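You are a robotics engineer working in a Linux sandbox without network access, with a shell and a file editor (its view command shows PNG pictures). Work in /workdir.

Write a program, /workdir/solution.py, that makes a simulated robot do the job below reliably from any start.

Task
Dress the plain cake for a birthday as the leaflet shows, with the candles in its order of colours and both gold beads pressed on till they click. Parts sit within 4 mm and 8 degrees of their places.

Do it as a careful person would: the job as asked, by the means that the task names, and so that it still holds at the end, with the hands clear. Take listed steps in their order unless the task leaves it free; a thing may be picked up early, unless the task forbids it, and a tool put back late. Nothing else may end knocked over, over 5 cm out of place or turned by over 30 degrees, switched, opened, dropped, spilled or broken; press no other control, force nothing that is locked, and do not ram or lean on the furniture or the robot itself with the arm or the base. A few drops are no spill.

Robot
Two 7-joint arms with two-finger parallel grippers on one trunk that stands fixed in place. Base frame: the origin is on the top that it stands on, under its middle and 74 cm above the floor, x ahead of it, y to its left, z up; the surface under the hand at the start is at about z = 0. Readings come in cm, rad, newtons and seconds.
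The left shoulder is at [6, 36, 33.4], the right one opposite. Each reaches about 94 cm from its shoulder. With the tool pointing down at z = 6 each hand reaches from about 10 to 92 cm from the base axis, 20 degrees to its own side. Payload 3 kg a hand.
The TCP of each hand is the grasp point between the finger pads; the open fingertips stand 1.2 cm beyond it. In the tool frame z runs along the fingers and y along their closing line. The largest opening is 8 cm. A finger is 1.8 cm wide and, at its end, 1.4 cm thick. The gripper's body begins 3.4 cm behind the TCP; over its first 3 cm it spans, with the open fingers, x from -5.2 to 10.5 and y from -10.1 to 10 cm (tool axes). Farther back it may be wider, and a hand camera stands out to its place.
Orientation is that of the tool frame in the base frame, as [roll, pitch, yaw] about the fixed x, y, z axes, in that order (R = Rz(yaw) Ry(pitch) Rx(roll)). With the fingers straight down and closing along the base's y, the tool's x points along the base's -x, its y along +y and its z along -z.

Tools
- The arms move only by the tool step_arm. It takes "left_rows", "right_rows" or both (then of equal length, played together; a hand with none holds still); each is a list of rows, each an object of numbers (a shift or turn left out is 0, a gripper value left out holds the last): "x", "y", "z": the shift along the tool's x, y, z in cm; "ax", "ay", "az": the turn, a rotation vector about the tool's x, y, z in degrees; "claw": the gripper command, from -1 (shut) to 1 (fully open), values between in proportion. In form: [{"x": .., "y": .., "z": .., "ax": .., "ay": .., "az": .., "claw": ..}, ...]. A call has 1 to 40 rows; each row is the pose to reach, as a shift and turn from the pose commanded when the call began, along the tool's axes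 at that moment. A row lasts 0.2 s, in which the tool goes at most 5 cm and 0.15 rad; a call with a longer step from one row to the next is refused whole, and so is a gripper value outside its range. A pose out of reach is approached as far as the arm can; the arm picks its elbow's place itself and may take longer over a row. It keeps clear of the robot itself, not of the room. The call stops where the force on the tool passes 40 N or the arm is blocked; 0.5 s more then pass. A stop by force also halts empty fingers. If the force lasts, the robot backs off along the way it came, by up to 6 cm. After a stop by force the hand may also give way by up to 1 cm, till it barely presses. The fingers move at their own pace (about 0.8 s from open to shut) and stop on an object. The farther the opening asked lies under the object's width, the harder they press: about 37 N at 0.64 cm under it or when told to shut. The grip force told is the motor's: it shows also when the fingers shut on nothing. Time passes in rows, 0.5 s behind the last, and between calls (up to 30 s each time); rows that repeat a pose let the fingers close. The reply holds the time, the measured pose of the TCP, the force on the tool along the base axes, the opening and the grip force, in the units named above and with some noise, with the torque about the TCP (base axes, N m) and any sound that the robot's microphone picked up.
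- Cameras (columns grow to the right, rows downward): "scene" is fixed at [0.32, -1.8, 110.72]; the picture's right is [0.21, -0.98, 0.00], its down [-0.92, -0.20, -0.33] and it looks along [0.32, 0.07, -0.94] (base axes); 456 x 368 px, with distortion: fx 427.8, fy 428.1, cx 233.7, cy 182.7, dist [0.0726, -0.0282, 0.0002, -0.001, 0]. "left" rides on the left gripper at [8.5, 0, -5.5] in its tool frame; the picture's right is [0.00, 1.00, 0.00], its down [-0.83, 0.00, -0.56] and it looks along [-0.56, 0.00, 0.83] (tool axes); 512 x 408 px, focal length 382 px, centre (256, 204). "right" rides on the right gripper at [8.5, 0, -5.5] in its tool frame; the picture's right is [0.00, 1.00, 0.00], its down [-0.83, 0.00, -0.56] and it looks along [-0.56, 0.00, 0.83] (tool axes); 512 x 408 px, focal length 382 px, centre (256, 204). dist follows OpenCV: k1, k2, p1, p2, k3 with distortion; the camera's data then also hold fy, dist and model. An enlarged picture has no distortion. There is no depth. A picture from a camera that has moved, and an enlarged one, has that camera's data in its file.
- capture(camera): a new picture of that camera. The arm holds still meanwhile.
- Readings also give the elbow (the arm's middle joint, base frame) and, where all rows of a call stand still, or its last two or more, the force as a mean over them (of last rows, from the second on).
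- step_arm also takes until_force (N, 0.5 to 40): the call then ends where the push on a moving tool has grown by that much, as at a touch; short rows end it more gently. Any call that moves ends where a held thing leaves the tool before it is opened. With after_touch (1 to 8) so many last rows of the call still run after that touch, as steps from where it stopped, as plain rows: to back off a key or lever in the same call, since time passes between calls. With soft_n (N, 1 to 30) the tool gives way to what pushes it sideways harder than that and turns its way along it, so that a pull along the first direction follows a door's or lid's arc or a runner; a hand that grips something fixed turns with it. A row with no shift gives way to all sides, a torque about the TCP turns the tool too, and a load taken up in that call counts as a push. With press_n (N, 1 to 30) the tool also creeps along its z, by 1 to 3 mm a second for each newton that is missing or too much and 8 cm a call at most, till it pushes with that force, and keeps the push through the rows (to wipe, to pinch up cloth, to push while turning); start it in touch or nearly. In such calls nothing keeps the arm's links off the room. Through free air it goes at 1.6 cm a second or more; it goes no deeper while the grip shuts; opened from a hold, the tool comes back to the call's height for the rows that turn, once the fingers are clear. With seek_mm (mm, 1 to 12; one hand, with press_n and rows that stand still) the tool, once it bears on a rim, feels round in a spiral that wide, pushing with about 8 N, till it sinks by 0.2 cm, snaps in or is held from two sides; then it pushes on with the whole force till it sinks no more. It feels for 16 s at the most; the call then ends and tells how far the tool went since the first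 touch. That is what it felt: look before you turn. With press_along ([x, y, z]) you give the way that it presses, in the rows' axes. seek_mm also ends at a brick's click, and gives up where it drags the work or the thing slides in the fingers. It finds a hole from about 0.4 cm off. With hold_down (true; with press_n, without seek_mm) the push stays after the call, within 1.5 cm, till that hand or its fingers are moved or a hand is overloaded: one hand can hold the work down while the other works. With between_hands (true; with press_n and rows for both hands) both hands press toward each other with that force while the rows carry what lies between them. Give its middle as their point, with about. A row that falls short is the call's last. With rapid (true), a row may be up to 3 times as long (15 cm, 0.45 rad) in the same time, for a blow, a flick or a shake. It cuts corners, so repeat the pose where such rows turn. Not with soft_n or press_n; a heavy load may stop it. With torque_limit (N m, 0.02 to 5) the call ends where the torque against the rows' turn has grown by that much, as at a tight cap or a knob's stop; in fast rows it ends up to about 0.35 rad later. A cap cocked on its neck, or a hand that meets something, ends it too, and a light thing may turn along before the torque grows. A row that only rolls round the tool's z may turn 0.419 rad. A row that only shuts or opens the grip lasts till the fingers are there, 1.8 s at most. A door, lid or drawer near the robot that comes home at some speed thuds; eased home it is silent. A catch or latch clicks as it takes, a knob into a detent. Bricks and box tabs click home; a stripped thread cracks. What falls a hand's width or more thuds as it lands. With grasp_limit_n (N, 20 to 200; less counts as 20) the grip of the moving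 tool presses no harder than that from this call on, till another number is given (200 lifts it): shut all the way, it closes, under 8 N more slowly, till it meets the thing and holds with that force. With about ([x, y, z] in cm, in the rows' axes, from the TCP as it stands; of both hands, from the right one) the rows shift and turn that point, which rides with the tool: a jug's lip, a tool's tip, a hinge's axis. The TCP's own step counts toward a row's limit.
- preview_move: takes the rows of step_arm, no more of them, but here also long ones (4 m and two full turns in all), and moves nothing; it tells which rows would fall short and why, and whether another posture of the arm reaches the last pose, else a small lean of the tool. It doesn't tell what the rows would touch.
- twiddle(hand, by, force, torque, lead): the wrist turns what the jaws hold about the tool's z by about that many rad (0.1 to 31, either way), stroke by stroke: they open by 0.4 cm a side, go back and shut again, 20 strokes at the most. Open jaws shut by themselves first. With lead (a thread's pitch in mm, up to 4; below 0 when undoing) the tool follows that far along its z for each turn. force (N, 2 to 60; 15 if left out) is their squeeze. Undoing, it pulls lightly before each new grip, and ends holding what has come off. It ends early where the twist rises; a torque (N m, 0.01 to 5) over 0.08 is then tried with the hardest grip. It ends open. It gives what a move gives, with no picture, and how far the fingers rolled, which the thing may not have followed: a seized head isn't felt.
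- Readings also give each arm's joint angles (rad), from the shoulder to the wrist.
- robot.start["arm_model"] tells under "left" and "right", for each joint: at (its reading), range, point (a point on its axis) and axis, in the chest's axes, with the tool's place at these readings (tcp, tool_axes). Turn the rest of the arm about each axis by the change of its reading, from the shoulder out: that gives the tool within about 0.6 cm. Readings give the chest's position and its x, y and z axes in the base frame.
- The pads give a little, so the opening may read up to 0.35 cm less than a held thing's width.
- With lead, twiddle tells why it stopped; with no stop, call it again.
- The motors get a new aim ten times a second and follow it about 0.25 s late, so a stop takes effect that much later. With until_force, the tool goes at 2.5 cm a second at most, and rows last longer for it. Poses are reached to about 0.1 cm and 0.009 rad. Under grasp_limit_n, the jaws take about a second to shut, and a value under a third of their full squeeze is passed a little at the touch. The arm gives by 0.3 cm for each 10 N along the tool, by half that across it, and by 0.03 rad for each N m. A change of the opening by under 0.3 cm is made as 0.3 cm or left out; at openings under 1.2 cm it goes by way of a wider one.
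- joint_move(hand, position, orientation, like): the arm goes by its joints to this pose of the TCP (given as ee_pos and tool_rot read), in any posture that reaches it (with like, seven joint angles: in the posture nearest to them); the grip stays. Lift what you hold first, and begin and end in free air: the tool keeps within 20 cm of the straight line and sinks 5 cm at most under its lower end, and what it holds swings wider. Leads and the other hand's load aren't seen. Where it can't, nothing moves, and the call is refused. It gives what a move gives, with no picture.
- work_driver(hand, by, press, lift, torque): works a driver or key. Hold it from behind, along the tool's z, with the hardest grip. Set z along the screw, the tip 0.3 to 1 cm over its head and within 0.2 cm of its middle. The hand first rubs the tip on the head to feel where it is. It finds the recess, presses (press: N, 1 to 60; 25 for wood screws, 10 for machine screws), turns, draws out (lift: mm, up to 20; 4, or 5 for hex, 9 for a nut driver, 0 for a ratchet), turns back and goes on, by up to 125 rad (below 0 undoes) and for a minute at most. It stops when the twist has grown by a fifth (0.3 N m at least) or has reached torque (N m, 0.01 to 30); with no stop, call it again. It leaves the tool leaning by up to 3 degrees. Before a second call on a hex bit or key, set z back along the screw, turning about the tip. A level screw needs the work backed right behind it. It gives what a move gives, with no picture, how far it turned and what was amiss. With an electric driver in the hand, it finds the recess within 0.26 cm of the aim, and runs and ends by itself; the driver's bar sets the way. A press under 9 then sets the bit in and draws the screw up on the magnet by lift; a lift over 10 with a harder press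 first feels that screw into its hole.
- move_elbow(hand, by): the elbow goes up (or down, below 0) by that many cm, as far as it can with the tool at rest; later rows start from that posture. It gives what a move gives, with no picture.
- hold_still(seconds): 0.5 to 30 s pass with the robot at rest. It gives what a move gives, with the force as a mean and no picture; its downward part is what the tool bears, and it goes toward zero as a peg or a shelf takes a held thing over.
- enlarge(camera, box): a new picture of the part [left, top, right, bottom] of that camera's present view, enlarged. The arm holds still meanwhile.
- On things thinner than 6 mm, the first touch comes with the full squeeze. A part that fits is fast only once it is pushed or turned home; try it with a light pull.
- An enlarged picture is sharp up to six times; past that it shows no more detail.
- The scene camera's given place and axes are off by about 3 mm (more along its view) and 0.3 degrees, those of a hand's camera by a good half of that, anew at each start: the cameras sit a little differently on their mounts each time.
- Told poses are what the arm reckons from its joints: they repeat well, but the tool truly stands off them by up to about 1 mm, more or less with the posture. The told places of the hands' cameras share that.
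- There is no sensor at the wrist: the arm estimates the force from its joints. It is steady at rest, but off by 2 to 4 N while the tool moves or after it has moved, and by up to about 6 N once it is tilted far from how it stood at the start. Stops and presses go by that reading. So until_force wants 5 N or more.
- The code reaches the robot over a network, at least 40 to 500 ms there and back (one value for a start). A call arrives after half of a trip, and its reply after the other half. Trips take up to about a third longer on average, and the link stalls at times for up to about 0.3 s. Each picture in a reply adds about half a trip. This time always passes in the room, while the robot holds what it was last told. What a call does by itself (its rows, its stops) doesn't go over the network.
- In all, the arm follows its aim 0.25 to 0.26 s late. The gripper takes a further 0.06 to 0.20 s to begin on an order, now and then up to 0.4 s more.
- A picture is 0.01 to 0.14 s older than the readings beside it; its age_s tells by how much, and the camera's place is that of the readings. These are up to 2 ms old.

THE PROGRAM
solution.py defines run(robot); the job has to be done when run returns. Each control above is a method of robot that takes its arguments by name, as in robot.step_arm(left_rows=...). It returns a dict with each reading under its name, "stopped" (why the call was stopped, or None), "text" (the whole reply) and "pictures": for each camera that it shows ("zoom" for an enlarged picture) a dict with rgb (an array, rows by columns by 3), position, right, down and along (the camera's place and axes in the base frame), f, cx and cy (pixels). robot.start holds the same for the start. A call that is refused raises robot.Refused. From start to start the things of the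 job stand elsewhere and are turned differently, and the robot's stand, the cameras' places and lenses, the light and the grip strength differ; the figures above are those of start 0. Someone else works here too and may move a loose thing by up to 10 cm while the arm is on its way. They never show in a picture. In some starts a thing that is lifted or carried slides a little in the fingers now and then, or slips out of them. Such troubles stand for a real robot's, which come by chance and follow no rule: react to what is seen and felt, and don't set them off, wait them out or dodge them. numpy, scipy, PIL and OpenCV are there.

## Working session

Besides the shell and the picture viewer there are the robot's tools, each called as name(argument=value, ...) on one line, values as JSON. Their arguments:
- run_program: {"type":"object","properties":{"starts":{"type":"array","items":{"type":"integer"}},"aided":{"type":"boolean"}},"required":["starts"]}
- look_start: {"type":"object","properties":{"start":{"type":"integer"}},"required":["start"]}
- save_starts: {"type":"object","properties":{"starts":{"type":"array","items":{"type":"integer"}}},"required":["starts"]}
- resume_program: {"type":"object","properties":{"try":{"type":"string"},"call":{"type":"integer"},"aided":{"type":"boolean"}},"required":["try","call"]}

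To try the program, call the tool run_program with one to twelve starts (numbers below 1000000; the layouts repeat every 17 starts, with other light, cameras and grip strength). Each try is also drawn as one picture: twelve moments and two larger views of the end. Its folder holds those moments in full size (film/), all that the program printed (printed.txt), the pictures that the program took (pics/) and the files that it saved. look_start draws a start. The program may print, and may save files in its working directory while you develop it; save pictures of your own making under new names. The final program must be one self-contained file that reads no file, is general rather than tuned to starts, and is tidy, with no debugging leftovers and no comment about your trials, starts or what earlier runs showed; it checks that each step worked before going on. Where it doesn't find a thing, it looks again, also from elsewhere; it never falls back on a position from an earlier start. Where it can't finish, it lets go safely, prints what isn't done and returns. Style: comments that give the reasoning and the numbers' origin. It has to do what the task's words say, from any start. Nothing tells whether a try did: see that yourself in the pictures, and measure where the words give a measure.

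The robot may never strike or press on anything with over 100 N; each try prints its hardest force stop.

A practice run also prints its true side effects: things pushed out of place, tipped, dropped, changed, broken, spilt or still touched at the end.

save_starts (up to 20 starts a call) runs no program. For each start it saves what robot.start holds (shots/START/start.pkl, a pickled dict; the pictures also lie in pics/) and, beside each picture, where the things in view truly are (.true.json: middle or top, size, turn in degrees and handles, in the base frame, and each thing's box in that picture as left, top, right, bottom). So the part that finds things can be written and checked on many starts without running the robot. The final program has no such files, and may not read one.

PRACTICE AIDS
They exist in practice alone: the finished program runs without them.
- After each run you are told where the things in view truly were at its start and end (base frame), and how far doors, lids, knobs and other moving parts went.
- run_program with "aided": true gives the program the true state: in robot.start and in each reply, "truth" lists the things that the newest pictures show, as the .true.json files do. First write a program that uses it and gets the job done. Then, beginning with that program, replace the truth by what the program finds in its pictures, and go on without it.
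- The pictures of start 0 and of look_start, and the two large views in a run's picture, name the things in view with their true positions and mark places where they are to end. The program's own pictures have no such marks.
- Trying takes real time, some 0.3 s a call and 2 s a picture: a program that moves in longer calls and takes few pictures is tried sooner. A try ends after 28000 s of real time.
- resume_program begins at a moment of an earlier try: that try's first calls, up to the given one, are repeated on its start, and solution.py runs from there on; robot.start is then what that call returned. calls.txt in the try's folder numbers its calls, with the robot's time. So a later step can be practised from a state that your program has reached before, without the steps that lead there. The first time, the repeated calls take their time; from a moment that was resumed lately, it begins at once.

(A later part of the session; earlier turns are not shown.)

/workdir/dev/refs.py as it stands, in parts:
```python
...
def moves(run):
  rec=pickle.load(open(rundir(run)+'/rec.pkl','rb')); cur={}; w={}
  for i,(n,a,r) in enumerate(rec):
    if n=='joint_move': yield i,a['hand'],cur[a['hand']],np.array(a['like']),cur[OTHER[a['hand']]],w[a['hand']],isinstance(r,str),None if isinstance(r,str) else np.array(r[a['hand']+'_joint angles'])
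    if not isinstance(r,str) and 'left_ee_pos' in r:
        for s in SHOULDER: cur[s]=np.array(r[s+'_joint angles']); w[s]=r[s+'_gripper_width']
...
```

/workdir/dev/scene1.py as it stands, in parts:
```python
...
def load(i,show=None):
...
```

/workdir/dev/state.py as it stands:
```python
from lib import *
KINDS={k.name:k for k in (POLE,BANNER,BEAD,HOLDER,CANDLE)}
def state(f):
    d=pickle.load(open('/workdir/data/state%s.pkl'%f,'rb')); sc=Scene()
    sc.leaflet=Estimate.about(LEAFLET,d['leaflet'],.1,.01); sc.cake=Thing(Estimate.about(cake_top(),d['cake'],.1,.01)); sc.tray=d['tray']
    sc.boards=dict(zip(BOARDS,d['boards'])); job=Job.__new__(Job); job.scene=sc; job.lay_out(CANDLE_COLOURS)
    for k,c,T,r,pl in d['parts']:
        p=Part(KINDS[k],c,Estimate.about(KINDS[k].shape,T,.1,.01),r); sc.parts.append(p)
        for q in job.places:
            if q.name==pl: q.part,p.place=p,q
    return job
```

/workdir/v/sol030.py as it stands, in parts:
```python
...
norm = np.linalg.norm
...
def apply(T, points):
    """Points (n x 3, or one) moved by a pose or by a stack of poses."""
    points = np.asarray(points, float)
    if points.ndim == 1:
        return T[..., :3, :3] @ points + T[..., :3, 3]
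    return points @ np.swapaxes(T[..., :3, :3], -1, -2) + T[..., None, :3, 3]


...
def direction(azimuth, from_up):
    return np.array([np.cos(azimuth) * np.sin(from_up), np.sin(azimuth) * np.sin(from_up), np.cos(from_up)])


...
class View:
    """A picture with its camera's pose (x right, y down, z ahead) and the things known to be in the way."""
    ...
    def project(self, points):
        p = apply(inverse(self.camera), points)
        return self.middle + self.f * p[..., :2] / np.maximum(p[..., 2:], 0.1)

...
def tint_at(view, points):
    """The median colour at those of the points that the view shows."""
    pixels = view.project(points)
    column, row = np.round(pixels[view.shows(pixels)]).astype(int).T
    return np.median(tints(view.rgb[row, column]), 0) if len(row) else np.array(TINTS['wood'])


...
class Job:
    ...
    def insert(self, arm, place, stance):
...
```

```bash
cd /workdir && python3 - <<'E'
import pickle,numpy as np
m=pickle.load(open('data/moves.pkl','rb'))
d=np.array([np.abs(e-b).max() for run,i,s,a,b,o,r,e in m if not r]); print(np.percentile(d,[50,90,99,99.5,100]).round(3))
for run,i,s,a,b,o,r,e in m:
    if not r and np.abs(e-b).max()>0.1: print(run,i,s,b.round(2),e.round(2))
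E
cat /tmp/bash_jobs.1000/835e1321671d/stdout
```

```text
[0.016 0.075 0.218 0.293 2.649]
028_start0 83 right [ 0.92 -0.03 -0.1   2.35 -0.    0.82 -0.76] [ 0.81 -0.03  0.01  2.36 -0.    0.81 -0.76]
028_start0 129 left [ 0.45  0.04  0.16  2.08 -0.13  1.09 -0.07] [ 0.35  0.04  0.26  2.09 -0.14  1.09 -0.07]
028_start0 136 right [ 0.42  0.01 -0.74  2.62 -1.56  0.28 -0.87] [ 0.3   0.   -0.62  2.62 -1.56  0.28 -0.87]
028_start0 149 right [ 0.5  -0.04  0.03  2.54 -0.68  0.44  0.12] [ 0.74 -0.04 -0.21  2.54 -0.7   0.45  0.14]
028_start0 191 left [0.64 0.02 0.16 2.21 0.02 1.09 0.1 ] [ 0.81  0.02 -0.01  2.21  0.02  1.08  0.1 ]
028_start0 260 right [ 0.17 -0.1  -0.15  2.62 -1.38  0.49  0.  ] [ 0.06 -0.1  -0.03  2.62 -1.35  0.48 -0.02]
028_start0 329 left [-0.44  0.03  1.35  2.21  2.25 -0.43 -1.96] [-0.2   0.02  1.1   2.21  2.28 -0.42 -1.98]
028_start0 483 right [ 0.42  0.1   0.14  1.96  0.73  1.5  -1.41] [ 0.29  0.1   0.28  1.96  0.72  1.49 -1.4 ]
028_start0 533 right [ 0.99 -0.06  0.24  2.44 -0.68  0.89 -1.1 ] [ 0.89 -0.06  0.34  2.44 -0.67  0.89 -1.1 ]
028_start0 743 left [-0.18 -0.02  1.35  1.82  0.12  1.32 -1.75] [-0.03 -0.01  1.2   1.82  0.12  1.32 -1.75]
028_start0 842 right [ 1.09 -0.03  0.1   2.37 -0.41  0.96 -1.01] [ 0.77 -0.04  0.42  2.37 -0.39  0.95 -1.02]
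028_start0 865 right [ 0.94 -0.04  0.25  2.38 -0.41  0.94 -1.01] [ 0.74 -0.05  0.44  2.38 -0.4   0.93 -1.01]
028_start0 913 left [ 0.29  0.07 -0.15  2.69  2.17 -0.14 -0.15] [ 0.29  0.08 -0.17  2.67  2.27 -0.14 -0.27]
028_start0 914 left [ 0.36 -0.03 -0.14  2.61  2.11  0.15  0.2 ] [ 0.25 -0.03 -0.04  2.61  2.09  0.15  0.23]
028_start0 948 right [ 1.09  0.07  0.17  2.02 -0.48  1.38 -0.85] [ 0.99  0.07  0.27  2.02 -0.49  1.38 -0.84]
028_start0 1012 left [ 0.03 -0.    0.46  1.34 -0.39  1.39 -1.78] [-0.12 -0.    0.6   1.33 -0.39  1.39 -1.78]
028_start0 1022 left [-0.46 -0.03  1.35  2.32 -0.22  0.62 -1.11] [-0.33 -0.01  1.22  2.31 -0.26  0.62 -1.08]
028_start0 1092 left [-0.1   0.31  1.07  1.64 -0.54 -0.28 -2.3 ] [-0.06  0.3   1.01  1.62 -0.63 -0.28 -2.2 ]
028_start0 1212 left [ 1.99 -0.64 -0.64  2.57 -0.59  1.21  1.96] [ 1.89 -0.6  -0.56  2.57 -0.54  1.18  1.92]
028_start0 1215 left [ 1.99 -0.64 -0.64  2.57 -0.59  1.21  1.96] [ 1.89 -0.6  -0.56  2.57 -0.54  1.18  1.92]
028_start0 1233 left [ 0.24 -0.11  0.29  1.81 -0.9   0.96 -2.94] [ 0.13 -0.11  0.39  1.82 -0.88  0.95 -2.94]
028_start0 1424 left [-0.1   0.13  0.73  2.34 -0.53  1.29 -1.58] [ 0.    0.12  0.62  2.34 -0.52  1.28 -1.6 ]
028_start0 1480 left [ 0.16 -0.08  0.43  2.42  0.55  0.99  0.95] [ 0.28 -0.08  0.32  2.42  0.54  0.99  0.96]
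028_start0 1535 left [ 0.21 -0.05  0.39  2.07  0.38  1.23 -1.98] [ 0.45 -0.05  0.16  2.08  0.37  1.23 -1.98]
028_start0 1568 left [ 0.09  0.08  0.41  2.25  0.56  1.29 -2.44] [ 0.23  0.08  0.28  2.25  0.57  1.3  -2.45]
028_start0 1607 left [ 0.53  0.14 -0.04  2.23  0.85  1.13 -2.29] [ 0.43  0.14  0.07  2.23  0.83  1.12 -2.28]
028_start0 1621 left [ 0.9   0.   -0.37  2.04  0.56  1.54 -1.6 ] [ 1.06  0.   -0.54  2.04  0.56  1.54 -1.6 ]
029_start0 139 right [ 0.37 -0.02 -0.7   2.62 -1.54  0.3  -0.89] [ 0.24 -0.01 -0.57  2.62 -1.54  0.3  -0.88]
029_start0 197 left [ 0.85 -0.07 -0.04  2.35 -0.    0.86  0.12] [ 0.74 -0.07  0.06  2.35  0.01  0.86  0.12]
029_start0 269 right [ 0.17 -0.1  -0.15  2.62 -1.38  0.49  0.  ] [ 0.03 -0.1  -0.01  2.62 -1.37  0.48  0.01]
029_start0 421 left [ 0.03  0.08  0.23  2.45 -0.48  1.11 -0.46] [-0.09  0.08  0.35  2.45 -0.48  1.11 -0.45]
029_start0 430 left [-0.03 -0.08 -0.23  2.68  0.15  0.57 -1.96] [-0.16 -0.08 -0.1   2.68  0.18  0.57 -1.97]
029_start0 616 left [-0.37  0.04  0.13  2.61  0.26  1.   -2.88] [-0.1   0.04 -0.14  2.61  0.27  1.   -2.9 ]
029_start0 628 left [ 0.16 -0.03  0.37  2.47  0.54  1.04 -2.44] [ 0.29 -0.03  0.24  2.48  0.54  1.04 -2.44]
029_start12 524 right [ 0.25 -0.03  0.49  1.55  1.4   0.2   0.72] [ 0.49 -0.03  0.26  1.54  1.38  0.2   0.73]
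029_start12 526 right [ 0.13 -0.02  0.49  2.2   1.7  -0.11  0.98] [ 0.41 -0.02  0.21  2.18  1.74 -0.12  0.93]
029_start12 528 right [ 0.09 -0.02  0.47  2.52  1.87 -0.27  1.07] [ 0.38 -0.02  0.18  2.52  1.85 -0.28  1.1 ]
029_start12 529 right [-0.23 -0.02  0.73  2.85  2.01 -0.43  1.22] [ 0.34 -0.02  0.16  2.85  2.   -0.43  1.23]
029_start12 539 right [-0.1  -0.    0.6   2.6   1.36  0.37  0.41] [ 0.03 -0.    0.47  2.6   1.35  0.37  0.42]
029_start12 551 left [ 1.05 -0.05  0.23  1.98  0.28  1.17  1.69] [ 0.87 -0.05  0.4   1.97  0.28  1.18  1.7 ]
029_start12 552 left [ 0.44 -0.05  0.21  2.31  0.12  0.98  0.96] [ 0.55 -0.05  0.1   2.32  0.12  0.98  0.96]
029_start12 598 left [ 1.03  0.09  0.09  1.88 -0.35  1.56 -0.68] [ 0.88  0.09  0.24  1.88 -0.36  1.56 -0.67]
029_start7 11 left [-0.56 -0.03  1.14  1.77  0.48  1.79  0.85] [-0.43 -0.03  1.02  1.78  0.47  1.78  0.85]
029_start7 209 right [ 0.62  0.04  0.26  2.25  0.14  0.72 -0.74] [ 0.43  0.04  0.46  2.25  0.13  0.71 -0.72]
029_start7 341 right [ 0.47  0.02  0.09  1.79 -0.16  1.46  0.73] [ 0.59  0.02 -0.03  1.79 -0.16  1.46  0.73]
029_start7 348 left [-0.58 -0.01  0.6   2.6   0.1   0.64 -2.69] [-0.48 -0.01  0.49  2.6   0.09  0.64 -2.68]
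029_start7 365 right [ 0.13 -0.04  0.07  1.79  1.    1.8  -0.14] [ 0.03 -0.04  0.18  1.79  1.    1.8  -0.14]
029_start7 394 right [ 0.69 -0.05  0.36  2.31  0.02  0.88  1.08] [ 0.8  -0.05  0.26  2.31  0.01  0.88  1.09]
029_start7 449 right [ 1.29  0.02 -0.1   1.91 -0.34  1.35 -1.12] [ 1.18  0.02  0.01  1.92 -0.34  1.35 -1.12]
029_start7 466 right [ 0.45 -0.02  0.18  1.95 -0.19  1.3   0.65] [ 0.58 -0.02  0.05  1.96 -0.19  1.3   0.65]
029_start7 510 right [ 0.73  0.1   0.27  2.47 -0.05  0.58  0.72] [ 0.62  0.11  0.37  2.47 -0.07  0.57  0.73]
029_start7 560 left [ 1.52 -0.04 -0.17  2.19  1.1   0.28 -0.05] [ 1.22 -0.04  0.12  2.19  1.11  0.28 -0.05]
029_start7 564 left [ 2.1   0.35 -0.83  2.77  1.64 -0.44 -0.22] [ 2.21  0.4  -0.93  2.77  1.69 -0.38 -0.24]
029_start7 640 right [ 0.06 -1.11  0.35  2.2  -0.08  1.7   0.27] [ 1.17 -0.94 -0.04  2.15 -0.57  1.98  0.95]
029_start7 644 right [ 0.5   0.02  0.06  1.79 -0.15  1.46  0.72] [ 0.6   0.02 -0.05  1.79 -0.15  1.46  0.71]
029_start7 782 right [ 0.47  0.02  0.09  1.79 -0.17  1.46  0.73] [ 0.58  0.02 -0.01  1.79 -0.16  1.45  0.73]
029_start7 795 right [ 0.45  0.02  0.12  1.79 -0.17  1.46  0.73] [ 0.6   0.03 -0.03  1.79 -0.17  1.46  0.73]
030_start1 126 right [-0.04 -0.1  -0.26  2.52 -0.    0.82 -2.92] [ 0.06 -0.1  -0.37  2.51 -0.02  0.82 -2.9 ]
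030_start1 297 left [0.55 0.06 0.48 2.17 0.12 0.99 0.97] [0.65 0.06 0.38 2.17 0.12 0.99 0.96]
030_start1 306 left [ 0.32 -0.11  0.13  2.42  0.19  1.13  0.39] [ 0.21 -0.11  0.24  2.42  0.2   1.14  0.38]
030_start1 400 right [ 0.77 -0.05  0.47  2.07  0.15  0.86 -0.41] [ 0.66 -0.05  0.57  2.07  0.15  0.86 -0.42]
030_start1 531 right [-0.53  0.    0.81  2.89  2.16 -0.12 -0.8 ] [-0.3  -0.01  0.59  2.91  2.09 -0.1  -0.71]
030_start1 591 left [ 0.65 -0.06  0.42  2.17  0.03  1.03  0.7 ] [ 0.54 -0.06  0.53  2.17  0.04  1.03  0.68]
030_start1 607 left [-0.01 -0.05  0.24  2.73  0.41  0.75 -2.63] [ 0.13 -0.05  0.1   2.73  0.41  0.74 -2.63]
030_start1 619 left [ 0.84 -0.01  0.16  2.62 -0.21  0.19  0.32] [ 0.7  -0.01  0.3   2.62 -0.18  0.19  0.29]
030_start1 647 left [ 0.91  0.06  0.18  2.02 -0.01  1.06  0.74] [ 0.79  0.06  0.3   2.03 -0.02  1.05  0.74]
030_start1 695 left [ 0.59 -0.01  0.34  2.55 -0.55  0.36  1.06] [ 0.48 -0.01  0.45  2.54 -0.54  0.36  1.05]
030_start1 708 left [ 0.3   0.06  0.07  2.56  0.24  0.85 -2.79] [ 0.46  0.06 -0.08  2.56  0.26  0.86 -2.8 ]
030_start1 735 left [ 0.3  -0.01  0.83  1.87 -0.31  1.09  1.06] [ 0.45 -0.01  0.67  1.87 -0.31  1.09  1.06]
030_start2 11 right [-0.56 -0.03  1.14  1.77  0.48  1.79  0.85] [-0.45 -0.03  1.04  1.77  0.47  1.78  0.85]
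030_start2 355 left [ 0.45 -0.06  0.37  2.62  0.2   1.17  0.16] [ 0.58 -0.06  0.25  2.62  0.19  1.16  0.17]
030_start2 377 right [ 0.23 -0.07  0.93  2.38  0.16  0.31  0.63] [ 0.36 -0.06  0.8   2.38  0.13  0.31  0.65]
030_start2 378 right [ 0.49 -0.02  0.49  2.67  0.02  0.49  0.97] [ 0.25 -0.03  0.73  2.67  0.04  0.49  0.96]
030_start2 402 right [ 1.68  0.   -0.45  1.92  0.06  1.14 -0.62] [ 1.06  0.    0.18  1.92  0.06  1.14 -0.61]
030_start2 435 right [ 1.01  0.05 -0.92  2.6  -1.53  0.38  0.51] [ 0.9   0.04 -0.81  2.6  -1.54  0.39  0.52]
030_start2 725 right [ 0.76 -0.04 -0.55  2.31  1.11  1.79 -2.37] [ 0.6  -0.04 -0.39  2.31  1.11  1.79 -2.36]
030_start3 110 right [ 0.77  0.02  0.04  2.29  0.22  0.89 -1.94] [ 0.66  0.02  0.16  2.29  0.22  0.88 -1.95]
030_start3 259 right [ 0.83  0.03  0.03  2.23 -0.    0.88 -1.24] [ 0.5   0.03  0.36  2.23 -0.02  0.88 -1.22]
030_start3 294 right [ 0.31 -0.01  0.93  1.94  0.1   1.15 -0.89] [ 0.66 -0.01  0.58  1.94  0.09  1.15 -0.88]
030_start3 662 left [-0.2  -0.03 -0.02  2.67  0.28  0.81 -2.73] [-0.06 -0.03 -0.15  2.67  0.27  0.8  -2.72]
030_start4 11 left [-0.56 -0.03  1.14  1.77  0.48  1.79  0.85] [-0.45 -0.03  1.04  1.77  0.47  1.78  0.85]
030_start4 167 left [ 0.84  0.03  0.32  1.93  0.06  1.1  -0.7 ] [ 0.6   0.03  0.56  1.93  0.05  1.11 -0.69]
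030_start4 189 right [ 1.31  0.35 -1.03  2.68 -1.75 -0.16  0.9 ] [ 1.28  0.35 -0.99  2.65 -1.87 -0.16  1.02]
030_start4 221 left [ 0.84  0.08  0.57  2.16 -0.11  0.97 -0.61] [ 0.72  0.09  0.7   2.16 -0.14  0.98 -0.59]
030_start4 246 left [ 0.78 -0.29  0.08  2.2  -0.13 -0.39 -1.52] [ 0.19 -0.32  0.47  2.14 -0.65 -0.44 -0.91]
030_start4 250 left [ 0.74  0.33  0.56  2.21  0.12 -0.09 -0.96] [ 0.72  0.34  0.56  2.21 -0.01 -0.09 -0.84]
030_start4 284 left [ 0.89  0.09  0.53  2.16 -0.11  0.97 -0.61] [ 0.78  0.1   0.64  2.15 -0.13  0.98 -0.6 ]
030_start4 394 right [ 0.46  0.07  0.16  2.16 -0.16  0.98 -0.04] [ 0.35  0.08  0.27  2.15 -0.17  0.99 -0.03]
030_start4 480 right [ 0.29 -0.08  0.83  1.9  -0.65  0.6   0.02] [ 0.4  -0.08  0.72  1.9  -0.67  0.61  0.04]
030_start4 502 right [ 0.46  0.07  0.16  2.16 -0.16  0.98 -0.04] [ 0.35  0.07  0.27  2.16 -0.17  0.98 -0.04]
030_start4 509 left [ 1.03 -0.01 -0.45  2.8   1.67  0.24 -1.07] [ 0.89 -0.01 -0.3   2.8   1.67  0.24 -1.06]
030_start4 511 left [ 1.59 -0.04 -0.56  2.83  2.22 -0.17 -1.33] [ 1.6  -0.05 -0.55  2.85  2.12 -0.18 -1.2 ]
030_start4 512 left [ 1.48  0.17 -0.57  2.91  2.21 -0.19 -1.33] [ 1.43  0.15 -0.5   2.94  2.09 -0.2  -1.2 ]
030_start4 577 left [ 1.03  0.01 -1.35  2.53  0.14  1.19  0.12] [ 0.86  0.01 -1.17  2.53  0.14  1.2   0.12]
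030_start4 583 left [ 0.05 -0.02 -0.33  2.8   0.59  0.59  0.66] [-0.13 -0.02 -0.15  2.8   0.6   0.59  0.65]
030_start4 648 right [ 0.8   0.04  0.52  2.25 -0.26  1.33 -0.35] [ 0.67  0.05  0.65  2.25 -0.27  1.34 -0.35]
030_start4 662 right [-0.04  0.37 -0.08  2.03  0.11  1.34  0.08] [0.06 0.15 0.05 2.01 0.17 1.53 0.25]
030_start4 663 right [-0.01  0.36  0.11  2.04  0.17  1.31  0.27] [0.06 0.24 0.05 2.08 0.18 1.37 0.25]
030_start4 775 left [ 0.4   0.05 -0.03  2.16 -0.19  0.02 -0.19] [ 0.35  0.05  0.05  2.17 -0.29  0.05 -0.11]
030_start4 789 left [ 0.78  0.02  0.63  1.91 -0.06  1.27 -0.66] [ 0.89  0.02  0.51  1.91 -0.06  1.28 -0.66]
030_start4 818 left [ 0.8   0.01  0.61  1.9  -0.06  1.29 -0.66] [ 0.65  0.01  0.76  1.9  -0.06  1.28 -0.66]
030_start4 822 left [ 0.32 -0.03  0.39  2.25 -0.86 -0.43  0.43] [ 0.54 -0.02  0.16  2.24 -0.88 -0.42  0.44]
030_start4 824 left [ 0.51 -0.05  0.45  2.29 -0.94 -0.32  0.38] [ 0.66 -0.05  0.31  2.3  -0.91 -0.3   0.35]
030_start4 826 left [ 0.57 -0.06  0.53  2.32 -0.96 -0.26  0.34] [ 0.71 -0.06  0.4   2.33 -0.9  -0.25  0.27]
030_start4 842 right [-0.04  0.37 -0.08  2.03  0.11  1.34  0.08] [0.01 0.35 0.03 2.06 0.17 1.32 0.22]
030_start4 843 right [-0.04  0.37 -0.08  2.03  0.11  1.34  0.08] [0.01 0.35 0.03 2.06 0.16 1.32 0.21]
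030_start4 845 right [-0.04  0.37 -0.08  2.03  0.11  1.34  0.08] [0.01 0.35 0.03 2.06 0.15 1.32 0.2 ]
030_start4 847 right [ 0.05  0.17 -0.02  1.97  0.16  1.59  0.24] [0.01 0.3  0.03 2.05 0.16 1.4  0.22]
030_start5 176 left [ 0.54  0.09  0.21  2.25 -0.14  0.84 -0.22] [ 0.44  0.1   0.32  2.24 -0.15  0.86 -0.2 ]
030_start5 286 left [-0.75 -0.03  1.15  2.48 -0.98  0.08 -1.22] [-0.52 -0.02  0.91  2.47 -1.04  0.09 -1.18]
030_start5 358 right [ 0.44  0.11  0.    2.05 -0.37  1.08 -1.  ] [ 0.33  0.11  0.12  2.05 -0.39  1.08 -0.98]
030_start5 422 right [ 0.58 -0.05  0.47  2.29 -0.31  1.11 -0.85] [ 0.43 -0.05  0.61  2.29 -0.3   1.11 -0.85]
030_start5 538 left [ 0.44 -0.02  0.41  2.45 -0.18  0.82 -0.8 ] [ 0.24 -0.03  0.62  2.46 -0.17  0.82 -0.8 ]
030_start5 552 left [-0.35 -0.07  0.3   2.74  0.29  0.8   0.32] [-0.2  -0.07  0.16  2.74  0.27  0.8   0.33]
030_start5 662 left [ 0.52 -0.04  0.36  2.48  0.18  0.66 -1.39] [ 0.62 -0.04  0.26  2.48  0.18  0.67 -1.39]
030_start5 702 right [ 0.36 -0.09  0.58  2.05  0.04  1.26 -3.27] [ 0.47 -0.09  0.48  2.05  0.03  1.26 -3.26]
030_start5 703 right [ 0.29  0.06  0.68  2.23 -0.06  0.97 -3.19] [ 0.48  0.06  0.49  2.23 -0.05  0.96 -3.19]
030_start5 782 left [-0.43 -0.07  0.57  2.7   0.15  0.84 -3.04] [-0.3  -0.06  0.43  2.71  0.14  0.84 -3.03]
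030_start6 104 right [ 0.65  0.05  0.3   2.22  0.03  1.04 -2.92] [ 0.44  0.06  0.5   2.22  0.02  1.04 -2.91]
030_start6 343 right [ 1.34 -0.03 -0.07  1.99 -0.11  1.15  1.31] [ 0.9  -0.04  0.36  1.99 -0.09  1.15  1.3 ]
030_start6 347 right [ 1.29 -0.03 -0.02  1.99 -0.11  1.16  1.31] [ 1.19 -0.03  0.08  1.99 -0.1   1.16  1.31]
030_start6 361 right [ 0.97  0.03  0.3   1.92 -0.12  1.19  1.58] [ 1.08  0.03  0.19  1.93 -0.11  1.18  1.58]
030_start6 406 left [ 0.58 -0.09 -0.17  2.71 -0.16  0.78 -3.38] [ 0.47 -0.09 -0.05  2.71 -0.14  0.78 -3.39]
030_start6 427 right [-0.22  0.02  0.7   2.68  1.51  0.29  0.63] [-0.09  0.02  0.57  2.68  1.53  0.29  0.62]
030_start6 546 left [-0.09  0.02  1.21  1.93  0.51  1.5   1.  ] [0.56 0.01 0.55 1.92 0.52 1.51 1.  ]
030_start6 624 left [ 1.77 -0.05 -0.96  2.   -0.23  1.1  -2.29] [ 1.48 -0.03 -0.67  2.   -0.21  1.1  -2.3 ]
030_start6 648 left [ 0.03 -0.06 -0.33  2.27  0.38  1.4   0.6 ] [-0.14 -0.06 -0.16  2.27  0.39  1.41  0.6 ]
030_start6 652 left [ 0.08  0.09 -0.11  2.47  0.01  0.69 -3.19] [-0.04  0.09  0.    2.47 -0.01  0.69 -3.17]
030_start6 682 right [ 0.23 -0.02  0.62  2.49  0.02  0.68 -1.27] [ 0.4  -0.02  0.44  2.48  0.02  0.68 -1.27]
030_start6 705 left [ 0.06  0.02 -0.39  2.79  0.55  0.78  0.33] [-0.1   0.02 -0.23  2.79  0.55  0.78  0.34]
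030_start6 758 left [ 0.5   0.02 -0.84  2.71 -0.68  0.13  0.16] [ 0.37  0.02 -0.7   2.7  -0.68  0.14  0.15]
030_start6 776 right [0.47 0.04 0.25 2.31 0.42 1.17 0.64] [0.58 0.04 0.14 2.31 0.43 1.17 0.63]
030_start6 818 right [ 0.33  0.13  0.07  1.94 -0.12  1.23 -0.54] [ 0.23  0.14  0.18  1.94 -0.14  1.23 -0.54]
030_start6 1000 right [-0.84  0.07  0.29  2.76 -1.88  0.19 -1.13] [-0.69  0.07  0.14  2.75 -1.88  0.18 -1.13]
030_start6 1034 left [ 0.01 -0.88  0.47  2.19 -0.32  1.62 -3.5 ] [ 0.21 -0.81  0.37  2.18 -0.42  1.68 -3.38]
030_start7 112 right [ 0.05 -0.05  0.74  2.34  0.28  0.81 -1.47] [ 0.2  -0.05  0.59  2.34  0.27  0.81 -1.46]
030_start7 186 left [-0.22  0.02  0.89  2.08 -2.09  0.34  1.06] [-0.06  0.01  0.73  2.08 -2.08  0.33  1.05]
030_start7 296 right [ 0.38  0.08 -0.03  2.01 -0.04  1.22  0.13] [ 0.27  0.08  0.09  2.01 -0.06  1.22  0.14]
030_start7 325 right [ 1.08 -0.05 -0.02  2.31 -0.01  0.88  1.1 ] [ 0.86 -0.05  0.2   2.31  0.    0.88  1.09]
030_start7 332 left [-0.57 -0.01  0.58  2.6   0.1   0.64 -2.69] [-0.4  -0.01  0.41  2.6   0.09  0.64 -2.68]
030_start7 363 right [ 1.14  0.04 -0.08  2.16  0.    0.93  1.45] [ 1.01  0.04  0.05  2.16 -0.    0.93  1.45]
030_start7 379 right [1.02 0.04 0.04 2.17 0.   0.93 1.45] [ 0.91  0.04  0.16  2.17 -0.    0.93  1.45]
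030_start7 423 left [-0.03  0.11 -0.36  2.43 -0.04  1.2  -0.11] [-0.15  0.1  -0.24  2.43 -0.06  1.2  -0.1 ]
030_start7 430 left [ 0.09  0.05 -0.48  2.88  0.66  0.34  0.62] [-0.04  0.05 -0.35  2.88  0.65  0.34  0.63]
030_start7 592 left [-0.1  -0.07  0.23  2.71  0.01  0.85 -3.17] [-0.   -0.06  0.13  2.71  0.    0.85 -3.16]
030_start7 621 left [ 0.2  -1.43  0.3   2.89 -0.37  0.24  1.43] [ 0.33 -1.    0.53  2.43  2.28 -0.56 -1.07]
030_start7 639 left [ 0.45 -1.58  0.18  2.35 -0.26  1.63 -1.52] [ 1.46 -1.34  0.24  2.26 -0.74  2.09 -0.84]
030_start8 167 left [ 0.8  -0.06  0.48  2.03 -0.05  1.09  0.77] [ 0.68 -0.06  0.59  2.02 -0.04  1.1   0.77]
030_start8 310 right [ 0.31  0.02  0.12  2.09 -0.18  1.14  0.09] [ 0.44  0.02 -0.01  2.09 -0.18  1.14  0.08]
030_start8 426 left [ 1.23 -1.02 -0.06  2.89 -0.23 -0.11  1.32] [ 1.26 -1.   -0.24  2.8  -1.   -0.06  1.93]
030_start8 564 left [-0.08  0.06  0.44  2.56  0.08  0.87 -2.92] [ 0.06  0.06  0.31  2.56  0.09  0.88 -2.93]
030_start8 627 right [ 2.13 -0.54 -0.77  2.46 -0.6   1.19  1.96] [ 2.03 -0.5  -0.68  2.47 -0.54  1.15  1.91]
030_start5 13
030_start6 17
030_start7 10
030_start8 9
029_start12 9
030_start1 9
030_start2 23
030_start3 10
030_start4 9
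029_start0 9
```

```bash
cd /workdir && cat > v/t9.py <<'E'
import sys; sys.path.insert(0,'/workdir/dev')
from state import *
for f in sorted(glob.glob('/workdir/data/E0*.pkl')):
    for d in pickle.load(open(f,'rb')):
        if not(d['s']>0.5 and d['e']>1.5): continue
        kind=KINDS[d['kind']]; view=View(d['rgb'],d['camera'],d['f'],d['middle']); c=apply(d['T'],kind.shape.centre)
        near=[t for t in d['truth'] if 'centre' in t and norm((t['centre']-c)[:2])<2.5 and kind.name in t['name']]
        tint=tint_at(view,apply(d['T'],0.7*(kind.skin-kind.shape.centre)*(1,1,1)+kind.shape.centre))
        px=view.project(c); around=tint_at(view,c+np.array([direction(a,np.pi/2) for a in np.arange(24)*.26])*(kind.shape.reach+.7))
        print(f[-10:-4],d['call'],d['kind'][:4],'OK ' if near else 'BAD','%.2f %.1f'%(d['s'],d['e']),tint.round(2),around.round(2)) if not near or '-a' in sys.argv else None
        if near: globals().setdefault('S',{}).setdefault(d['colour'],[]).append(tint)
for k,v in S.items(): v=np.array(v); print(k,len(v),v.min(0),v.max(0),np.median(v,0))
E
python3 v/t9.py
```

```text
start2 49 bead BAD 0.84 2.9 [0.03 0.01] [0.17 0.24]
start2 83 hold BAD 0.85 2.9 [-0.02 -0.02] [0.1  0.19]
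start2 255 bead BAD 0.83 2.8 [0.03 0.01] [0.16 0.24]
start2 293 bead BAD 0.84 2.8 [0.03 0.01] [0.16 0.23]
start2 322 bead BAD 0.81 2.7 [0.03 0.01] [0.17 0.24]
start2 351 bead BAD 0.85 2.9 [0.03 0.01] [0.16 0.24]
start3 70 bann BAD 0.62 23.8 [ 0.37 -0.14] [-0.38  0.01]
start6 50 bead BAD 0.81 2.9 [ 0.   -0.03] [0.15 0.2 ]
start6 283 bead BAD 0.94 1.7 [ 0.   -0.03] [0.14 0.2 ]
start6 325 bead BAD 0.98 1.8 [ 0.   -0.03] [0.14 0.2 ]
start6 336 bead BAD 0.92 1.7 [-0.35  0.02] [-0.33  0.02]
start6 369 bead BAD 0.95 1.8 [-0.01  0.  ] [0.1  0.19]
white 52 [-0.026 -0.042] [0.048 0.022] [ 0.007 -0.013]
pink 10 [ 0.23  -0.124] [0.486 0.154] [ 0.36 -0.08]
gold 20 [0.194 1.066] [0.275 1.173] [0.225 1.125]
blue 2 [-0.49  -0.589] [-0.437 -0.576] [-0.463 -0.583]
```

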